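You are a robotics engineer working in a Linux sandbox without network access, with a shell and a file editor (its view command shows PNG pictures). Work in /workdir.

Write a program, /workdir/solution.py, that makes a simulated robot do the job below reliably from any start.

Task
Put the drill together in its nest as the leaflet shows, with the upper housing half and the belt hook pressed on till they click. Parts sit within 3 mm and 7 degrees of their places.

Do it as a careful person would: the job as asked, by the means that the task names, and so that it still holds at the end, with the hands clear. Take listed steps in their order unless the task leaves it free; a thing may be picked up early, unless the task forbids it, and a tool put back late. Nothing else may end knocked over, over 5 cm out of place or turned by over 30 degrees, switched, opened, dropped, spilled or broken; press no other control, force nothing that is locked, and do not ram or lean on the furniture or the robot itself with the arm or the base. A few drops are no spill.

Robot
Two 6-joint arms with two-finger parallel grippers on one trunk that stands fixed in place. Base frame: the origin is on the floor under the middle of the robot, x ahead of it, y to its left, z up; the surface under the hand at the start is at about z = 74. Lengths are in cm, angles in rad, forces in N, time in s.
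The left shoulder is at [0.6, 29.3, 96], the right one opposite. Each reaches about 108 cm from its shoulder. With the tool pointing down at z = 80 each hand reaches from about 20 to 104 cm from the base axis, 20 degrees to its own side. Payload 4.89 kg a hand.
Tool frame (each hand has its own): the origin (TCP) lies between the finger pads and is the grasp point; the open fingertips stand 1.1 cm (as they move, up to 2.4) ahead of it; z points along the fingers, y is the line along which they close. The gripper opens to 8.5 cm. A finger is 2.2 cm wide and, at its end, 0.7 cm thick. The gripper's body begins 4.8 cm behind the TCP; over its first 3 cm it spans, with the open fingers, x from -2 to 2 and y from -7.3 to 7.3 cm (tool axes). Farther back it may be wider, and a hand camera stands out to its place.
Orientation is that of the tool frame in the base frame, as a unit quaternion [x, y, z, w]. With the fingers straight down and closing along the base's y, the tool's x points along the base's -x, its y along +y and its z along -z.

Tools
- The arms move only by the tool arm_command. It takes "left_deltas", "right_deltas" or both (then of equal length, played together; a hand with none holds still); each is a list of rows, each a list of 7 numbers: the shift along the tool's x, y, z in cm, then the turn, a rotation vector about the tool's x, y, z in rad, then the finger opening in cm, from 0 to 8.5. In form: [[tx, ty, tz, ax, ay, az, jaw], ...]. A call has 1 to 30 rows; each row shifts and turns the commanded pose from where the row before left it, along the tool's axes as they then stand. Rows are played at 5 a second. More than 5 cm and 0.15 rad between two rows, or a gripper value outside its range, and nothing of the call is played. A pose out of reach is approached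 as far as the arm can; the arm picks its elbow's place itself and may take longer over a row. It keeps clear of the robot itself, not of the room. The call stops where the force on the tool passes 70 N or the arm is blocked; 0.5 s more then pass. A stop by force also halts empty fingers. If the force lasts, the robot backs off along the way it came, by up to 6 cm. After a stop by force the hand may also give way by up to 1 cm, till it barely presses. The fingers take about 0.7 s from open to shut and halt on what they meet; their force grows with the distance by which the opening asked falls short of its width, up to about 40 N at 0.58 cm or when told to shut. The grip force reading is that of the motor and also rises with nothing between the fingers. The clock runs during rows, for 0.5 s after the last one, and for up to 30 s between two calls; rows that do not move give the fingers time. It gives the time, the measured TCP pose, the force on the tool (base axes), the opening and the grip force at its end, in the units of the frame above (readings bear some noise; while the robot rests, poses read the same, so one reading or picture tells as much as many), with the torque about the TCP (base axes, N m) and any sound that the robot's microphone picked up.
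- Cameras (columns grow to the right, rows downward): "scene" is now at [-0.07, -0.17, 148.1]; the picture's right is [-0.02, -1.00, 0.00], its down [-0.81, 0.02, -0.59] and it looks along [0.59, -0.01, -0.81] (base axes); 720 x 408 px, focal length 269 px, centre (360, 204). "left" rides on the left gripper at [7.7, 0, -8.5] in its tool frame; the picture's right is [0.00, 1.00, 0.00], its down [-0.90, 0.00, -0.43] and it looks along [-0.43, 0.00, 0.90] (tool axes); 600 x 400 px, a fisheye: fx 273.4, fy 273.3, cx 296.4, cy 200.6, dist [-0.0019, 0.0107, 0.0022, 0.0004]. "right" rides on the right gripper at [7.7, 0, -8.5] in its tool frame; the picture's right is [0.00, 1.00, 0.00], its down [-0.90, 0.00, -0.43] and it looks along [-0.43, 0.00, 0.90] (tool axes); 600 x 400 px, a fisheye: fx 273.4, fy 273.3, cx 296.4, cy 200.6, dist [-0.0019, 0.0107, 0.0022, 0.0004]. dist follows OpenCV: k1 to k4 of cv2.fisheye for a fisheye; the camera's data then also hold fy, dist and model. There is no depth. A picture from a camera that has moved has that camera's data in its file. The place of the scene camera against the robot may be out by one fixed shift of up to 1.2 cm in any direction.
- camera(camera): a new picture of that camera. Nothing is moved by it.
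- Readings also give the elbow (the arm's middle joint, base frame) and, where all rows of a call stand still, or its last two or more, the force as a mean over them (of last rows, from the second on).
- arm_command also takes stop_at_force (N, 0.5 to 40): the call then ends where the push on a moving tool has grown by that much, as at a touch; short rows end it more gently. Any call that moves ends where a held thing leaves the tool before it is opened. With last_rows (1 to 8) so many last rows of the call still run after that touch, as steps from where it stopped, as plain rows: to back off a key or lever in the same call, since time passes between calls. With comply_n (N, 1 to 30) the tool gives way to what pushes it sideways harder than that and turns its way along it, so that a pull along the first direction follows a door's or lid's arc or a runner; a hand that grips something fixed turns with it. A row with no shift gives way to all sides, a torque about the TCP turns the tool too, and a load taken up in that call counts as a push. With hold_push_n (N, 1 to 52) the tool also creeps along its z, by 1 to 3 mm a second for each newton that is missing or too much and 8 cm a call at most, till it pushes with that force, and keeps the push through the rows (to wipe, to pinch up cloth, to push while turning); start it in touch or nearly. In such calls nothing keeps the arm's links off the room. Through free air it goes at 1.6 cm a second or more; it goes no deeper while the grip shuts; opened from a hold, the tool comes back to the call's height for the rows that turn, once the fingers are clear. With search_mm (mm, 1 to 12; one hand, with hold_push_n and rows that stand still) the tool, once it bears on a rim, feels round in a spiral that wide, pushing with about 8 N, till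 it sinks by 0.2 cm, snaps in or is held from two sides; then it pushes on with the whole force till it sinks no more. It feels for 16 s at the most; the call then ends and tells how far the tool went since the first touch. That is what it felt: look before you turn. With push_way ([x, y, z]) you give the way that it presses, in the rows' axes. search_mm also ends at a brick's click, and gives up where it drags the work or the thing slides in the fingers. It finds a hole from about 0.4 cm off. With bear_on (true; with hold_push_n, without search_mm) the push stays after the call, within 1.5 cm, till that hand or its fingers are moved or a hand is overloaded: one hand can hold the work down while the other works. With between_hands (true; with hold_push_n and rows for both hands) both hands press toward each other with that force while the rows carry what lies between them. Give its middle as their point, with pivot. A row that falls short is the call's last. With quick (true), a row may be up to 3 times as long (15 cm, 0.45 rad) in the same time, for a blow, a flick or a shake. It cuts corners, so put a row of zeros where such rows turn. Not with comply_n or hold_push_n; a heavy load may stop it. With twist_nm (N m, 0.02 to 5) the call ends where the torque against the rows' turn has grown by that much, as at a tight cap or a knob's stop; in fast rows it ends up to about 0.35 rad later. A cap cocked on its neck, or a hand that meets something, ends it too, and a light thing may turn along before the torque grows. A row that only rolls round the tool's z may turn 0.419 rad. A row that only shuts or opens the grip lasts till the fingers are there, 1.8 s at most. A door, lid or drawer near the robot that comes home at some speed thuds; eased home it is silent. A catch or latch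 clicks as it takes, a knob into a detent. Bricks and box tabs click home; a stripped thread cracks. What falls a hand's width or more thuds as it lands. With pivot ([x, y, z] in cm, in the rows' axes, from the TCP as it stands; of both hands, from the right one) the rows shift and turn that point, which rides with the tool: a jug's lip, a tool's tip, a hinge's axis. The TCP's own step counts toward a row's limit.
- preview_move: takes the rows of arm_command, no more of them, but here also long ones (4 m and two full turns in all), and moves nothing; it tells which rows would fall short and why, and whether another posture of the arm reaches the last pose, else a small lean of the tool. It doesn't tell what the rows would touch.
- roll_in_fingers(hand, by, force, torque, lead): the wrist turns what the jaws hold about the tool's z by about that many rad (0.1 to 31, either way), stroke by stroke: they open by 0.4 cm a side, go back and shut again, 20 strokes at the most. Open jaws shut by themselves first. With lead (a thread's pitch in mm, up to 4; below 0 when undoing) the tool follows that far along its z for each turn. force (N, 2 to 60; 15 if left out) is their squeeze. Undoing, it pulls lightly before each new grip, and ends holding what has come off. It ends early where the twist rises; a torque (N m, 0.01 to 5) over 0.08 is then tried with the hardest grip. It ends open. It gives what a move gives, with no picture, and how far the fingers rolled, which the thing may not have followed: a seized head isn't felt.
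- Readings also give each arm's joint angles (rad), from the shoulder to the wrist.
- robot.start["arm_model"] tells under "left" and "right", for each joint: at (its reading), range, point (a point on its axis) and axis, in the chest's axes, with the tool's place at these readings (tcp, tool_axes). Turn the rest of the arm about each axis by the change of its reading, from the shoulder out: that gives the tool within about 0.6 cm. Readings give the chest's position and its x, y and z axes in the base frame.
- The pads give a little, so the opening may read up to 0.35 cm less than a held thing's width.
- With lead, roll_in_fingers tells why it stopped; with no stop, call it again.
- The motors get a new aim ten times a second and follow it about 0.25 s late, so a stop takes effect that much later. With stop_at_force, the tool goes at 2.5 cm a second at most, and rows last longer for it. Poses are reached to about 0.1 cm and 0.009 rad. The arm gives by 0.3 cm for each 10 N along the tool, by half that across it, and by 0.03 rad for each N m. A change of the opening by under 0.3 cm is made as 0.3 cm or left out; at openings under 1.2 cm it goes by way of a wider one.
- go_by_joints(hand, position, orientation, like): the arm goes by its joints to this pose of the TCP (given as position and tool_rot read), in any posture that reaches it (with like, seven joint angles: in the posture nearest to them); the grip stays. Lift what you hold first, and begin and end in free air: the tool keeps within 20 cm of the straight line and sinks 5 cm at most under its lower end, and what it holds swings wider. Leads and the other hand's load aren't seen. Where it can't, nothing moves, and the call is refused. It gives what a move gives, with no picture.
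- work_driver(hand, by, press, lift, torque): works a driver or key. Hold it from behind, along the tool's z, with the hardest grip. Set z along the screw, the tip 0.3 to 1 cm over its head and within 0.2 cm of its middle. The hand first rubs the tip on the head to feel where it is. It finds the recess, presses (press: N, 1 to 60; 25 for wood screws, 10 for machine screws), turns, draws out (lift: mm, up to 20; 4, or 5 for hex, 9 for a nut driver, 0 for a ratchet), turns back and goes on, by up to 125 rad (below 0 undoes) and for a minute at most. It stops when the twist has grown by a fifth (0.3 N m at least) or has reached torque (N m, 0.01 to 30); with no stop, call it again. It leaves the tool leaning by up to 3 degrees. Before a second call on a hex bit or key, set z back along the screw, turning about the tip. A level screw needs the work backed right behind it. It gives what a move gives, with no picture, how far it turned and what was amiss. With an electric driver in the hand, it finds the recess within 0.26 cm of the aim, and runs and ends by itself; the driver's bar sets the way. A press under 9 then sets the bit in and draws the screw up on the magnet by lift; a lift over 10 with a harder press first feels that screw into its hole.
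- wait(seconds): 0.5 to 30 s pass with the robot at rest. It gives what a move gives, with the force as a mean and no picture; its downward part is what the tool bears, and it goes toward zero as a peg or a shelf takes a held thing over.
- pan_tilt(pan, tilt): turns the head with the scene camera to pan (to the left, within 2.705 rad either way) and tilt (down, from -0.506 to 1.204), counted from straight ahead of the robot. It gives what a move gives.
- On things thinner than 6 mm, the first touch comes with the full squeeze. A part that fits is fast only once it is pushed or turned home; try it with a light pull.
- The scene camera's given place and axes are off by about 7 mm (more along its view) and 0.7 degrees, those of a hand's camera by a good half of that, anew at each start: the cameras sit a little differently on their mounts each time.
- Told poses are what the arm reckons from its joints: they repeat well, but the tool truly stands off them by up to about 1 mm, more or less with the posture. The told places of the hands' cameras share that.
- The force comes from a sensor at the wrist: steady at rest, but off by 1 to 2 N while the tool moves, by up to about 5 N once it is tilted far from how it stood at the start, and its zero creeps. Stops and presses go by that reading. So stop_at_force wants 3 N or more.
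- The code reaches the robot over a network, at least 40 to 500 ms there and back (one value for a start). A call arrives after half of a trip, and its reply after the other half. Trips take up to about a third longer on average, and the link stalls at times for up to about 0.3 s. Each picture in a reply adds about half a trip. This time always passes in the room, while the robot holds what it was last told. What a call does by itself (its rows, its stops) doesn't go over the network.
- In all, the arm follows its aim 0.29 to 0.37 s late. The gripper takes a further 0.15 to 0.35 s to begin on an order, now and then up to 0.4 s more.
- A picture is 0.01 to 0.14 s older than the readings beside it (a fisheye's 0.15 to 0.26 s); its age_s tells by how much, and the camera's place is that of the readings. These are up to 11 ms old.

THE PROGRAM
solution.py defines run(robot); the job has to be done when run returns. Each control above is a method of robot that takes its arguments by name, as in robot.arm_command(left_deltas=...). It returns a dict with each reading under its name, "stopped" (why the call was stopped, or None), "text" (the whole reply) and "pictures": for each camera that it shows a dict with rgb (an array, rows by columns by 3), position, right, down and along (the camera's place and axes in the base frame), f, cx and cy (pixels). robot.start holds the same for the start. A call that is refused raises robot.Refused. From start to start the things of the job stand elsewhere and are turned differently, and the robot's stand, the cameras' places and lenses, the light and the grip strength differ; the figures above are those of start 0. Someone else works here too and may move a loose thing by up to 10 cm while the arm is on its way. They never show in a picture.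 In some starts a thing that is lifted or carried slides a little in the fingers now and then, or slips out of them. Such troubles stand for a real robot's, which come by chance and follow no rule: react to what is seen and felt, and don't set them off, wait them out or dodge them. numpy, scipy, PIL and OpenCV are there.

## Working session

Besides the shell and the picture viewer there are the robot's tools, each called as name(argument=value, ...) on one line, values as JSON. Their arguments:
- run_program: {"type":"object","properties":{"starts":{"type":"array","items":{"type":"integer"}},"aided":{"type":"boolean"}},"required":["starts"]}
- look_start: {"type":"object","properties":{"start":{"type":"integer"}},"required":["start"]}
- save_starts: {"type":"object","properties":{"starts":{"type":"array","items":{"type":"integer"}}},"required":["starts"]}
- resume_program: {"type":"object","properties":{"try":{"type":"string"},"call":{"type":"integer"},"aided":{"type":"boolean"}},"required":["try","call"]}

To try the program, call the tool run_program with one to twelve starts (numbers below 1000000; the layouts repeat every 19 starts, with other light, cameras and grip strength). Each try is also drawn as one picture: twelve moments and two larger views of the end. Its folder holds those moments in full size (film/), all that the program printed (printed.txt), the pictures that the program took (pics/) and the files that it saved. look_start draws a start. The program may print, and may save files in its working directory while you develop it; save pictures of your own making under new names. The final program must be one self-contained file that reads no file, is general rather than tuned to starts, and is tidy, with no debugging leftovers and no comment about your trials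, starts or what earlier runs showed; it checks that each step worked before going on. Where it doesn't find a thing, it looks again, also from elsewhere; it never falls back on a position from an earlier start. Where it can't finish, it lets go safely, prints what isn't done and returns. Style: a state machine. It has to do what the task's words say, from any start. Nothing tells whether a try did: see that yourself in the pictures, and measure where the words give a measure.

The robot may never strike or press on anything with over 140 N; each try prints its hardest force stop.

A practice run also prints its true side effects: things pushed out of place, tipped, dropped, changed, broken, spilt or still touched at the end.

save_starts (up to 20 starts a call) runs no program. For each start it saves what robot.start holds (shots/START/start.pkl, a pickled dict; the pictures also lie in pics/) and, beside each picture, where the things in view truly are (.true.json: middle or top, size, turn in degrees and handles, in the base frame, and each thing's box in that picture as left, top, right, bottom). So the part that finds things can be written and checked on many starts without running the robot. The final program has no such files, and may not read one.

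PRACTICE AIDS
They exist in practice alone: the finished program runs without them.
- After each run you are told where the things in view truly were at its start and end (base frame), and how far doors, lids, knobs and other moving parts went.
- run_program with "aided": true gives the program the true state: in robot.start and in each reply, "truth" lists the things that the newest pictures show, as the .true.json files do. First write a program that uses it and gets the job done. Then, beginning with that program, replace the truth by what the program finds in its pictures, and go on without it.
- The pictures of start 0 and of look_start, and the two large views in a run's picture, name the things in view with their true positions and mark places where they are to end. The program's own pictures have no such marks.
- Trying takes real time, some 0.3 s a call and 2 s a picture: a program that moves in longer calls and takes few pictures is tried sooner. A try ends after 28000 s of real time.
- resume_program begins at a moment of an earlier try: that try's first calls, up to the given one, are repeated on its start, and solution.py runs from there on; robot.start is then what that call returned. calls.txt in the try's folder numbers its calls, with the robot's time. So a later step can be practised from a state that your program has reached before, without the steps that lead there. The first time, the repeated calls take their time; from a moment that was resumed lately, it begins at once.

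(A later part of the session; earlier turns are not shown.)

```bash
cd /workdir; ls; ls src dev runs | head -100; wc -l src/*.py
```

```text
dev
pics
runs
shots
solution.py
src
start0
v
dev:
ba.py
build.py
cal.py
col.py
e1.py
e2.py
e3.py
e4.py
e5.py
e6.py
e7.py
geo.py
lib.py
m_ctl.py
m_drive.py
m_fing.py
m_hook.py
m_house.py
m_nest.py
m_small.py
m_upper.py
meas.py
mont.py
res.sh
spy.py
survey.py
sweep.py
t1.py
t10.py
t2.py
t3.py
t4.py
t5.py
t6.py
t7.py
t8.py
t9.py
tclose.py
tfind.py
tfix.py
tplan.py
tr.sh
x1.py
x2.py
x3.py
x_base.py

runs:
002_start1
003_start0
004_start0
005_start2
006_start0
007_start12
007_start6
007_start8
008_start0
009_start0
010_start0
010_start4
011_start1
011_start10
011_start2
011_start3
011_start5
011_start6
011_start7
011_start8
011_start9
012_start11
012_start12
012_start13
012_start14
012_start15
012_start16
012_start17
012_start18
013_start0
014_start0
015_start0
016_start0
017_start0
018_start0
019_start19
020_start30

src:
a_geometry.py
b_models.py
c_vision.py
d_search.py
e_arms.py
f_parts.py
g_plans.py
h_work.py
i_job.py
   324 src/a_geometry.py
   203 src/b_models.py
   250 src/c_vision.py
   244 src/d_search.py
   190 src/e_arms.py
   208 src/f_parts.py
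   180 src/g_plans.py
   294 src/h_work.py
   224 src/i_job.py
  2117 total
```

```bash
cd /workdir; cat src/i_job.py; cat dev/x3.py; cat dev/spy.py
```

```text
# ----------------------------------------------------------------------------
# The job, as a state machine.
# ----------------------------------------------------------------------------

State = enum.Enum("State", "FIND_BENCH SURVEY CHOOSE SEARCH INSPECT TAKE SET_ASIDE PUT_IN "
                           "PRESS CHECK RECOVER FINISH DONE")

SEARCH_ORDER = (0, 8, 1, 4, 6, 2, 7, 9, 3, 5)   # The plainest parts first.
MOST_TRIES = 10
MOST_SETBACKS = 25


class Job(Worker):
    """Each state is a method of the same name that gives the next state."""

    def __init__(self, robot):
        super().__init__(robot)
        self.part = self.plan = None
        self.final = False
        self.setbacks = 0

    def run(self, state=State.FIND_BENCH):
        while state is not State.DONE:
            try:
                state = getattr(self, state.name.lower())()
            except (Setback, self.robot.Refused) as setback:
                print(f"{state.name}: {setback}")
                self.setbacks += 1
                if state is State.FINISH:
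                    break
                state = State.RECOVER if self.setbacks < MOST_SETBACKS else State.FINISH
        self.report()

    def find_bench(self):
        """Find the nest and the leaflet, with more pictures if the first ones do not do."""
        scene, views = self.scene, self.first_views
        for y in (20, 35, 12):
            fixture = scene.find_fixture(views)
            if fixture.quality > 0.35:
                scene.fixture.lies_at(fixture.pose)
                leaflet = scene.find_leaflet(views)
                if leaflet.quality > 0.5 and leaflet.share > 0.04:
                    scene.leaflet.lies_at(leaflet.pose)
                    return State.SURVEY
            outward = [pointing_down((58, y * arm.side), 110, 0) @ turn("y", -20) for arm in self.arms]
            views = views[-2:] + [self.look_from(arm, pose) for arm, pose in zip(self.arms, outward)]
        print("The nest and the leaflet are not to be seen.")
        return State.FINISH

    def survey(self):
        """Look over the bench, calibrate both cameras on the way, and find the parts."""
        scene, views, poses = self.scene, [], []
        for arm, first in zip(self.arms, self.first_views):
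            own = [first] + self.look_over_bench(arm)
            poses.append(self.calibrate(arm, own))
            views += own
        scene.fixture.pose = between(*poses, 2)[0]
        scene.fixture.pose[2, 3] = TABLE
        for arm, pose in zip(self.arms, poses):
            arm.mount.bias += scene.fixture.position - pose[:3, 3]
        scene.leaflet.lies_at(scene.find_leaflet(views).pose)
        for part in (scene.parts[i] for i in SEARCH_ORDER):
            matches = scene.search(part, views)
            if matches:
                note("survey", part, matches[0].pose, quality=matches[0].quality, merits=np.array([m.merit for m in matches[:2]]))
            if matches and matches[0].quality > 0.4:
                part.lies_at(matches[0].pose)
            elif matches:
                part.lost(carry(matches[0].pose, part.shape.middle))
        return State.CHOOSE

    def choose(self):
        """Pick the part to deal with next: a missing one, one in the way, or the next step's."""
        scene = self.scene
        step = next((p for p in scene.parts if not p.seated), None)
        if step is None:
            return State.FINISH
        missing = [scene.parts[i] for i in SEARCH_ORDER if not scene.parts[i].found]
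        in_the_way = [p for p in scene.loose(step) if gap(p, self.planner.room_for_drill(), 1.0) < 1.0]
        self.part = (missing + in_the_way + [step])[0]
        self.final = self.part is step
        self.part.tries += 1
        note("choose", self.part, None, save=True)
        if self.part.tries > MOST_TRIES:
            return State.FINISH
        return State.SEARCH if missing else State.INSPECT

    def search(self):
        """Look for a part round where it was last seen, then all over the bench."""
        part = self.part
        rounds = [lambda: self.look_round(part.last_seen)] if part.last_seen is not None else []
        rounds += [lambda yaw=yaw: [view for arm in self.arms for view in self.look_over_bench(arm, 23, yaw)]
                   for yaw in (35, -35)]
        for look in rounds:
            views = look()
            self.scene.review(views)
            for match in self.scene.search(part, views)[:3]:
                part.lies_at(match.pose)
                if self.measure(part, self.look_closely(self.nearest_arm(part.middle), part)):
                    return State.CHOOSE
                part.found = False
        print(f"The {part.name} is nowhere to be seen.")
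        return State.FINISH

    def inspect(self):
        """Measure the part and its neighbours from close by, and plan the move."""
        part, scene = self.part, self.scene
        plan = self.planner.for_part(part, self.final, scene.bodies(part))
        views = self.look_closely(plan.arm if plan else self.nearest_arm(part.middle), part)
        scene.review(views, part)
        if not self.measure(part, views):
            part.lost(part.middle)
            return State.CHOOSE
        for other in scene.loose(part):
            if other.small and gap(part, other, 4) < 4:
                self.measure(other, views)
        if not all(p.found for p in scene.parts):
            return State.CHOOSE
        self.plan = self.planner.for_part(part, self.final, scene.bodies(part))
        if self.plan:
            return State.TAKE
        self.part, self.final = self.planner.blocker(part, self.final), False
        if self.part is None or self.part.tries > MOST_TRIES:
            raise Setback(f"there is no way to take the {part.name}")
        self.part.tries += 1
        return State.INSPECT

    def take(self):
        plan = self.plan
        if not self.still_there(plan):
            plan.part.lost(plan.part.middle)
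        if not all(p.found for p in self.scene.parts):
            return State.CHOOSE
        self.grasp(plan)
        if not plan.part.small:
            self.measure_load(plan, plan.arm.look())
        return State.PUT_IN if plan.final else State.SET_ASIDE

    def set_aside(self):
        """Lay the load on its free spot."""
        plan = self.plan
        view = self.look_from(plan.arm, shift(z=4) @ plan.tool_at_target())
        self.measure_load(plan, view)
        self.make_sure_of_room(plan, [view])
        if self.lower_onto(plan, 0.6) > 0.6:
            raise Setback(f"something is under the {plan.part.name}")
        self.let_go(plan)
        return State.CHOOSE

    def put_in(self):
        """Lower the load into its place, feeling for it if it catches on a rim."""
        plan, part = self.plan, self.plan.part
        for _ in range(2):
            self.make_sure_of_room(plan, self.aim(plan))
            if self.lower_onto(plan, part.travel + 0.3) > part.proud + 0.27:
                self.feel_in(plan)
            if plan.height_left() < part.proud + 0.27:
                if part.proud:
                    return State.PRESS
                self.let_go(plan)
                part.seated = True
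                return State.CHECK
            plan.arm.move(shift(z=part.travel + 1) @ plan.arm.pose, stride=0.8)
        raise Setback(f"the {part.name} does not go in")

    def press(self):
        return State.CHECK

    def check(self):
        """See whether the part sits in its place."""
        part, scene = self.part, self.scene
        views = self.look_closely(self.plan.arm, part)
        distance, angle, quality = self.measure_seat(part, views)
        scene.review(views)
        if quality < 0.25:
            part.lost(part.middle)
        elif distance > 0.22 or angle > 5:
            part.seated = False
        elif part is scene.lower:
            part.pose = levelled(part.pose, scene.goal_of(part)[2, 3])
        print(f"{part.name}: {'in place' if part.seated else 'not in place'}, "
              f"{10 * distance:.1f} mm and {angle:.1f} degrees off")
        return State.CHOOSE

    def recover(self):
        """Get the hands clear, and lay down what is still held."""
        if not self.scene.leaflet.found:
            return State.FIND_BENCH
        if self.plan is None:
            return State.CHOOSE if any(p.found for p in self.scene.parts) else State.SURVEY
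        plan, arm = self.plan, self.plan.arm
        if arm.load and self.holds(plan):
            arm.move(shift(z=arm.lift_needed(arm.pose, CRUISE + 1.5)) @ arm.pose, stride=1.0)
            plan.target, plan.final = self.planner.spot_for_load(plan), False
            if plan.target is None:
                raise Setback(f"there is no spot for the {plan.part.name}")
            arm.travel(shift(z=4) @ plan.tool_at_target(), self.scene.bodies())
            self.lower_onto(plan, 2.0)
            self.let_go(plan)
            return State.CHOOSE
        if arm.load:
            plan.part.lost(arm.pose[:3, 3])
            arm.load = None
        if arm.lift_needed(arm.pose, CRUISE + 2) > 0:
            arm.set_jaw(max(plan.opening, arm.width))
            self.withdraw(arm)
        return State.CHOOSE

    def finish(self):
        """Let go of anything held, at the height of what is under it, and get the hands clear."""
        for arm in self.arms:
            if arm.load:
                arm.move(shift(z=TABLE - arm.bodies_at(arm.pose)[1].lowest()) @ arm.pose, stride=0.4, stop_at_force=5)
                self.let_go(self.plan)
            self.park(arm)
        return State.DONE

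    def report(self):
        left = [part.name for part in self.scene.parts if not part.seated]
        print(f"Not done: {', '.join(left)}." if left else "The drill is put together.")


def run(robot):
    Job(robot).run()
def run(robot):
    w=start(robot); globals()['MOST_SETBACKS']=4; globals()['MOST_TRIES']=5
    def press():
        plan=w.plan; arm=plan.arm; part=plan.part
        note('prepress',part,None,save=True)
        for f in (8,16,24,34):
            arm.play([np.zeros(6)]*10,hold_push_n=f,push_way=[float(v) for v in -arm.pose[2,:3]])
            note('press',part,None,f=f,left=plan.height_left(),force=arm.force,text=True)
        w.let_go(plan); part.seated=True
        return State.CHECK
    w.press=press
    w.run()
import pickle, os, re, time, sys
CPU=[0]; PROF={}
np.set_printoptions(precision=2,suppress=True,linewidth=170)
class Spy:
    def __init__(s,r,n=0): s.r=r; s.start=r.start; s.Refused=r.Refused; s.T={}; s.n=n; s.last=r.start; s.keys=set(r.start)
    def __getattr__(s,k):
        def f(**a):
            s.n+=1; dt=time.process_time()-CPU[0]; fr=sys._getframe(1); names=[]
            while fr: names.append(fr.f_code.co_name); fr=fr.f_back
            key=names[names.index('run')-1] if 'run' in names[1:] else '?'; PROF[key]=PROF.get(key,0)+np.array([dt,0,1,k=='camera']); t0=time.time()
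            rep=getattr(s.r,k)(**a); CPU[0]=time.process_time(); PROF[key][1]+=time.time()-t0
            if k!='camera': s.last=rep
            for t in rep.get('truth') or []: s.T[t['name']]=t
            new={q:rep[q] for q in rep if q not in s.keys and q not in('truth','stopped','text','taken') and 'joints allow' not in q and not q.startswith('stopped in') and not q.startswith(('left_','right_'))}
            if new: out('   NEW',s.n,str(new)[:300])
            if rep.get('stopped') and 'as much as was asked' not in rep['stopped']: out('   STOP',s.n,rep['stopped'][:200])
            return rep
        return f
TRACE=open('trace.txt','w'); LOG=[]; J=[None]
def out(*a): print(*a,file=TRACE,flush=True)
_print=print
def print(*a,**k):
    _print(*a,**k)
    if 'file' not in k: _print('##',*a,file=TRACE,flush=True)
def state(w):
    p=w.plan; P=w.scene.parts
    return dict(m=[(a.mount.pose,a.mount.bias,a.offset,a.jaw,a.load and a.load.pose) for a in w.arms],b=[(b.pose,b.found,b.seated,b.last_seen) for b in [w.scene.fixture,w.scene.leaflet]+P],
      plan=p and (w.arms.index(p.arm),P.index(p.part),p.grip.pose,p.grip.width,p.opening,p.target,p.final,p.grip.pinch,p.aim),part=w.part and P.index(w.part),final=w.final,n=w.robot.n,r={k:v for k,v in w.arms[0].readings.items() if k.startswith(('left_','right_'))})
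def restore(w,d):
    P=w.scene.parts
    if d['plan']:
        a,p,g,wd,o,t,f,pi,ai=d['plan']; w.plan=Plan(w.arms[a],P[p],Grip(g,wd,pi,0,f),o,t,f); w.plan.aim=ai
    for a,(p,b,o,j,l) in zip(w.arms,d['m']):
        a.mount.pose,a.mount.bias,a.offset,a.jaw=p,b,o,j
        if l is not None: a.load=Body(w.plan.part.shape,l,True)
    for b,(p,f,s,l) in zip([w.scene.fixture,w.scene.leaflet]+P,d['b']): b.pose,b.found,b.seated,b.last_seen=p,f,s,l
    w.part=None if d['part'] is None else P[d['part']]; w.final=d['final']
def note(tag,part,pose,save=False,views=None,text=False,**k):
    w=J[0]; s=f"{w.robot.n:3} {tag} {(part.name or '').replace('housing ','').split()[-2:][0][:7]}"
    for a,b in k.items(): s+=f' {a}='+(f'{b:.2f}' if isinstance(b,(float,np.floating)) or getattr(b,'ndim',1)==0 else str(b))
    t=w.robot.T.get(part.name)
    if t and pose is not None and tag not in('entry','touch','search','grasp'): s+=f" | e-t{carry(pose,part.shape.middle)-t['centre']} t{t['tilt']}"
    if text: s+=' | '+' '.join(l for l in w.robot.last['text'].split('\n') if not re.match(r'(left_|right_|time|chest|head|truth)',l))[:400]
    out(s)
    if save: pickle.dump(state(w),open(f'state_{w.robot.n}.pkl','wb'))
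    if views:
        LOG.append(dict(tag=tag,n=w.robot.n,name=part.name,pose=pose,state=state(w),truth=dict(w.robot.T),views=[dict(rgb=v.rgb,reading=v.reading,hand=[a.mount for a in w.arms].index(v.mount),opening=v.opening,focal=v.focal,centre=v.centre,distortion=v.distortion) for v in views]))
        pickle.dump(LOG[-1],open('views.pkl','ab'))
def start(robot,resume=None):
    d=resume and pickle.load(open(resume,'rb'))
    if d:
        st=dict(robot.start); st['pictures']={h:robot.camera(camera=h)['pictures'][h] for h in('left','right')}
    spy=Spy(robot,d['n']+2 if d else 0)
    if d: spy.start=st
    w=J[0]=Job(spy)
    if d: restore(w,d)
    return w
_report=Job.report
def report(w):
    _report(w); out('PROF',' '.join(f'{k}={v.round().astype(int).tolist()}' for k,v in PROF.items()))
Job.report=report
def run(robot): start(robot).run()
```

```bash
cd /workdir; cat src/h_work.py
```

```text
# ----------------------------------------------------------------------------
# What the robot can do: look, take, put down and press.
# ----------------------------------------------------------------------------

# Where the hands look from, in the frame of the nest: x, y and the turn of the tool.
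SURVEY = {"right": [(14, 7, 60), (38, 7, 10), (36, -15, -20), (10, -15, 0)],
          "left": [(-10, -15, 0), (-34, -15, 20), (-36, 7, -10), (-10, 5, -60)]}


def pointing_down(place, height, yaw):
    return shift(place[0], place[1], height) @ turn("z", yaw) @ DOWN


class Worker:
    """The two arms, and the scene that they see and change."""

    def __init__(self, robot):
        readings = dict(robot.start)
        self.robot, self.scene = robot, Scene()
        self.arms = [Arm(robot, name, readings) for name in ("left", "right")]
        self.planner = Planner(self.scene, self.arms)
        self.first_views = [arm.view_of(robot.start["pictures"][arm.name]) for arm in self.arms]

    # Moving about

    def park(self, arm):
        place = pointing_down((35, 58 * arm.side), 103, 0)
        if apart(arm.pose, place)[0] > 2:
            arm.travel(place, self.scene.bodies())

    def use(self, arm):
        """Make room for one arm."""
        for other in self.arms:
            if other is not arm:
                self.park(other)

    def within_reach(self, arm, pose, obstacles):
        """The pose, drawn back towards the arm as far as it has to be."""
        back = -turn("z", arm.posture(pose).pan)[:3, 0]
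        for distance in (0, 3, 6, 9, 13, 18):
            nearer = shift(*back * distance) @ pose
            if arm.can_be_at(nearer, obstacles, 1.2):
                return nearer
        return None

    def look_from(self, arm, pose):
        self.use(arm)
        arm.travel(pose, self.scene.bodies())
        return arm.look()

    # Looking

    def look_over_bench(self, arm, height=20.0, yaw=0.0):
        """Pictures of this arm's side of the bench."""
        self.use(arm)
        poses = [pointing_down(carry(self.scene.fixture.pose, (x, y, 0)), TABLE + height, angle + yaw)
                 for x, y, angle in SURVEY[arm.name]]
        poses = [self.within_reach(arm, pose, self.scene.bodies()) for pose in poses]
        return [self.look_from(arm, pose) for pose in poses if pose is not None]

    def calibrate(self, arm, views):
        """Find how a camera sits from the fixtures and the fingers; gives the fixtures' pose."""
        fixture = Body(self.scene.fixture.shape, self.scene.fixture.pose)
        fixture.pose[2, 3] = TABLE
        fit(views, [fixture], [leeway(1.5, 0.02, 0.05, 1.5)], (12, 12, 10, 8, 6, 4, 3, 2, 2), mounts=[arm.mount])
        fingers = Body(pads_shape(views[-1].opening), SAME, held=True, name="fingers")
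        fit(views, [fixture, fingers], [leeway(0.5, 0.15, 0.1, 0.5), leeway(0.03, 0.02, 0.02, 0.02)],
            (5, 4, 3, 2, 2, 1.5, 1.5), mounts=[arm.mount])
        return fixture.pose

    def viewpoints(self, arm, part, pose):
        """Two poses of the tool from which a part shows well, and from different sides."""
        body, obstacles = Body(part.shape, pose), self.scene.bodies(part)
        top = carry(pose, part.shape.corners)[:, 2].max()
        height = max(CRUISE + 1.3, top + (5 if part.small else 9))
        points = carry(pose, part.shape.skin[part.shape.skin_seen(carry(inverse(pose), body.middle + 30 * UP))[0][::3]])
        options = []
        for yaw in range(-180, 180, 30):
            tool = self.within_reach(arm, pointing_down(body.middle, height, yaw), obstacles + [body])
            if tool is not None:
                eye = (tool @ inverse(TOOL_IN_CAMERA))[:3, 3]
                shown = np.ones(len(points), bool)
                for other in obstacles:
                    back = inverse(other.pose)
                    shown &= ~other.shape.hides(carry(back, points), carry(back, eye))
                options.append((shown.mean() + 2 * arm.ease(tool) - 0.03 * np.linalg.norm(eye - body.middle),
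                                unit(eye - body.middle), tool))
        if len(options) < 2:
            return None
        pair = max(itertools.combinations(options, 2),
                   key=lambda p: p[0][0] + p[1][0] + 1.5 * min(np.linalg.norm(p[0][1] - p[1][1]), 0.75))
        return sorted((option[2] for option in pair), key=lambda tool: apart(tool, arm.pose)[1])

    def look_round(self, place):
        """Two pictures of the surroundings of a place."""
        arm = self.nearest_arm(place)
        self.use(arm)
        if arm.jaw < OPEN:
            arm.set_jaw(OPEN)
        pan = arm.posture(pointing_down(place, TABLE + 16, 0)).pan
        poses = [self.within_reach(arm, pointing_down(place, TABLE + 16, pan + yaw), self.scene.bodies())
                 for yaw in (-60, 60)]
        return [self.look_from(arm, pose) for pose in poses if pose is not None]

    def look_closely(self, arm, part):
        """Two close pictures of a part."""
        self.use(arm)
        if arm.jaw < OPEN:
            arm.set_jaw(OPEN)
        tools = self.viewpoints(arm, part, part.pose)
        if tools is None:
            raise Setback(f"the {arm.name} hand cannot get a look at the {part.name}")
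        return [self.look_from(arm, tool) for tool in tools]

    def measure(self, part, views):
        """Take a part's pose from close views of it; tells whether they show it."""
        scene = self.scene
        match = scene.match_at(part, part.middle, 0.8, scene.backdrops(part, views))
        note("measure", part, match.pose, quality=match.quality, share=match.share)
        if match.quality < 0.42:
            return False
        part.lies_at(match.pose)
        return True

    def nearest_arm(self, place):
        return max(self.arms, key=lambda arm: arm.side * place[1])

    # Taking

    def still_there(self, plan):
        """Go above a part and look at it once more."""
        arm, part = plan.arm, plan.part
        before = part.pose @ plan.grip.pose @ shift(z=-APPROACH)
        view = self.look_from(arm, shift(z=arm.lift_needed(before, CRUISE)) @ before)
        self.scene.review([view], part)
        seen = Body(part.shape, part.pose)
        fit([view], [seen], [leeway(0.3, 0.01, 0.1, 4)], (6, 4, 3, 2, 1.5), self.scene.bodies(part))
        distance, angle = apart(seen.pose, part.pose)
        match = self.scene.match_of(part, seen.pose, [view])
        note("relook", part, seen.pose, distance=distance, angle=angle, quality=match.quality, share=match.share)
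        if match.share < 0.25:
            return True
        if match.quality < 0.3 or distance > 0.35 or angle > 6:
            return False
        part.lies_at(seen.pose)
        return True

    def grasp(self, plan):
        """Go down to a part, close the fingers on it and lift it."""
        arm, part, grip = plan.arm, plan.part, plan.grip
        tool = part.pose @ grip.pose
        before = tool @ shift(z=-APPROACH)
        arm.set_jaw(plan.opening)
        if arm.move(before, stride=1.0, stop_at_force=10):
            raise Setback(f"the hand met something above the {part.name}")
        arm.settle(before)
        arm.move(tool @ inverse(before) @ arm.pose, stride=0.45, stop_at_force=6)
        if apart(arm.pose, tool)[0] > 0.3:
            raise Setback(f"the fingers did not get down to the {part.name}")
        held = inverse(arm.pose) @ part.pose
        arm.set_jaw(grip.width - 0.9)
        note("grasp", part, part.pose, miss=(inverse(tool) @ arm.pose)[:3, 3], width=arm.width, want=grip.width, force=arm.reading("grasp_force"))
        if not self.holds(plan):
            raise Setback(f"the fingers did not close on the {part.name}")
        arm.load = Body(part.shape, between_pads(held, grip), held=True)
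        part.lost(part.middle)
        if (arm.move(shift(z=3) @ arm.pose, stride=0.8, rest=0)
                or arm.move(shift(z=arm.lift_needed(arm.pose, CRUISE)) @ arm.pose, stride=2.0)):
            raise Setback(f"the {part.name} did not come up")

    @staticmethod
    def holds(plan):
        return -0.5 < plan.arm.width - plan.grip.width < 0.25 and plan.arm.reading("grasp_force") > 8

    def measure_load(self, plan, view):
        """See how the part sits in the fingers: it may have slid down or swung between them."""
        arm, part, scene = plan.arm, plan.part, self.scene
        if not self.holds(plan):
            raise Setback(f"the {part.name} has slipped out")
        expected, down = arm.load.pose, -view.tool[2, :3] * (1, 0, 1)
        pinch = shift(*carry(inverse(plan.grip.pose), plan.grip.pinch))
        depth = 2 * (finger_reach(plan.grip.width) - pinch[2, 3])
        slips = np.array(list(itertools.product(np.arange(-0.4, depth + 0.2, 0.05), range(-60, 61, 2))))
        guesses = np.array([shift(*slide * down) @ pinch @ turn("y", swing) @ inverse(pinch) @ expected
                            for slide, swing in slips])
        evidence = Evidence(Backdrop(view, []), part.shape,
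                            carry(view.tool @ expected, part.shape.middle), part.shape.radius + 2)
        _, _, edges, length, _ = evidence.roughly(view.tool @ guesses, 0.05)
        merits = edges / (length + 1) - 0.03 * np.hypot(slips[:, 0] / 0.3, slips[:, 1] / 5) ** 0.7
        best = np.argmax(merits - 0.2 * part.small * (slips[:, 1] != 0))
        steady = part.small and slips[best, 1] == 0
        arm.load.pose = guesses[best]
        fit([view], [arm.load], [np.r_[0.005 + 0.1 * abs(down), np.radians([0.2, 0.1 if steady else 1.5, 0.2])]],
            (3, 2, 1.5))
        _, _, edges, length, _ = evidence.exactly(view.tool @ arm.load.pose)
        note("in hand", part, view.tool @ expected, slip=slips[best], moved=(arm.load.pose - expected)[:3, 3], turned=np.degrees(step_between(expected, arm.load.pose)[4]), quality=edges / (length + 1), views=[view])
        if edges / (length + 1) < 0.15:
            arm.load.pose = expected
            raise Setback(f"the {part.name} sits in the fingers in a way that cannot be made out")

    # Putting

    def lower_onto(self, plan, height):
        """Bring the load to a height over its target, then down till it touches.
        Gives how far short of the target it stays."""
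        arm = plan.arm
        entry = shift(z=height) @ plan.tool_at_target()
        if arm.move(entry, stride=0.6, stop_at_force=8):
            return plan.height_left()
        arm.settle(entry)
        note("entry", plan.part, arm.pose @ arm.load.pose, miss=step_between(entry, arm.pose)[:3], save=True)
        stopped = arm.move(shift(z=-height - 0.35) @ arm.pose, stride=0.2, stop_at_force=6)
        note("touch", plan.part, arm.pose @ arm.load.pose, left=plan.height_left(), stopped=bool(stopped), force=arm.force)
        return plan.height_left()

    def let_go(self, plan):
        arm = plan.arm
        plan.part.lies_at(arm.pose @ arm.load.pose)
        arm.load = None
        arm.set_jaw(plan.grip.width + LET_GO)
        self.withdraw(arm)
        arm.set_jaw(OPEN)

    @staticmethod
    def withdraw(arm):
        """Back out along the fingers, then rise."""
        back = arm.pose @ shift(z=-APPROACH)
        arm.move(back, stride=0.7, rest=0)
        arm.move(shift(z=max(3.0, arm.lift_needed(back, CRUISE))) @ back, stride=2.0)

    def aim(self, plan):
        """Carry the load over its place, and measure both from there. A housing half
        hides its place, so that is first seen with the hand turned aside."""
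        arm, part, scene = plan.arm, plan.part, self.scene
        base = scene.fixture if part is scene.lower else scene.upper if part is scene.hook else scene.lower
        hover = shift(z=part.travel + 2) @ plan.tool_at_target()
        asides = [shift(*hover[:3, 3] + 3 * UP) @ turn("z", yaw) @ pose_of(rotation=hover[:3, :3])
                  for yaw in (55, -55) if part is scene.upper]
        asides = [pose for pose in asides if arm.can_be_at(pose, scene.bodies(), 1.2)
                  and abs(arm.posture(pose).roll - arm.posture(hover).roll) < 90]
        views = [self.look_from(arm, pose) for pose in sorted(asides, key=lambda p: apart(p, arm.pose)[1])[:1] + [hover]]
        self.measure_load(plan, views[-1])
        seen = Body(base.shape, base.pose)
        fit(views, [seen], [leeway(0.2, 0.001, 0.01, 0.5)], (5, 4, 3, 2, 1.5), scene.bodies(base) + [arm.load])
        note("base", base, seen.pose, moved=step_between(base.pose, seen.pose)[:3], views=views)
        plan.target = seen.pose @ inverse(base.pose) @ plan.aim
        return views

    def make_sure_of_room(self, plan, views):
        """Check that nothing has come to lie where the load and the hand have to go."""
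        scene, arm = self.scene, plan.arm
        scene.review(views)
        for part in scene.parts:
            if not part.found and part is not plan.part:
                for match in scene.search(part, views)[:1]:
                    if match.quality > 0.55 and match.share > 0.5:
                        part.lies_at(match.pose)
        if (any(gap(Body(plan.part.shape, plan.target), other, 0.3) < 0.3 for other in scene.loose())
                or not self.planner.can_put(arm, plan.tool_at_target(), plan.grip, scene.bodies(), -0.15)):
            raise Setback(f"there is no room to put the {plan.part.name} down")

    def measure_seat(self, part, views):
        """How far a part is from its place, in cm and degrees, and how well it was seen."""
        scene = self.scene
        if part is not scene.lower and not scene.upper.seated:
            fit(views, [scene.lower], [leeway(0.1, 0.001, 0.01, 0.4)], (3, 2, 1.5), scene.bodies(scene.lower))
        guesses = np.array([nudged(part.pose, np.r_[offset, 0, 0, 0])
                            for offset in itertools.product((-0.3, 0, 0.3), repeat=3)])
        near = Body(part.shape, part.pose)
        fit(views, [near], [leeway(0.15, 0.1, 2, 2)], (4, 3, 2, 2, 1.5), scene.bodies(part))
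        match = scene.match_of(part, near.pose, views)
        other = locate(part.shape, guesses, scene.backdrops(part, views), scene.bodies(part), leeway(0.5, 0.5, 8, 8))
        first = match.quality
        if other.quality > match.quality + 0.08:
            match = other
        part.lies_at(match.pose)
        distance, angle = min((apart(part.pose @ twin, scene.goal_of(part)) for twin in part.twins),
                              key=lambda off: off[1])
        note("seat", part, part.pose, off=(inverse(scene.goal_of(part)) @ part.pose)[:3, 3], angle=angle, q=first, q2=other.quality, views=views)
        return distance, angle, match.quality

    def feel_in(self, plan):
        """Feel round for the pocket with the load."""
        arm = plan.arm
        arm.play([np.zeros(6)] * 2, hold_push_n=8, search_mm=4, push_way=[float(v) for v in -arm.pose[2, :3]])
        note("search", plan.part, arm.pose @ arm.load.pose, off=step_between(plan.target, arm.pose @ arm.load.pose)[:3], text=True)


def between_pads(held, grip):
    """A part's pose in the tool once the pads have centred it and turned it square."""
    pinched = pose_of(grip.pinch, grip.pose[:3, :3])
    miss = held @ pinched
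    square = spin(np.cross(miss[:3, 1], (0, 1, 0))) @ miss[:3, :3]
    return pose_of(miss[:3, 3] * (1, 0, 1), square) @ inverse(pinched)
```

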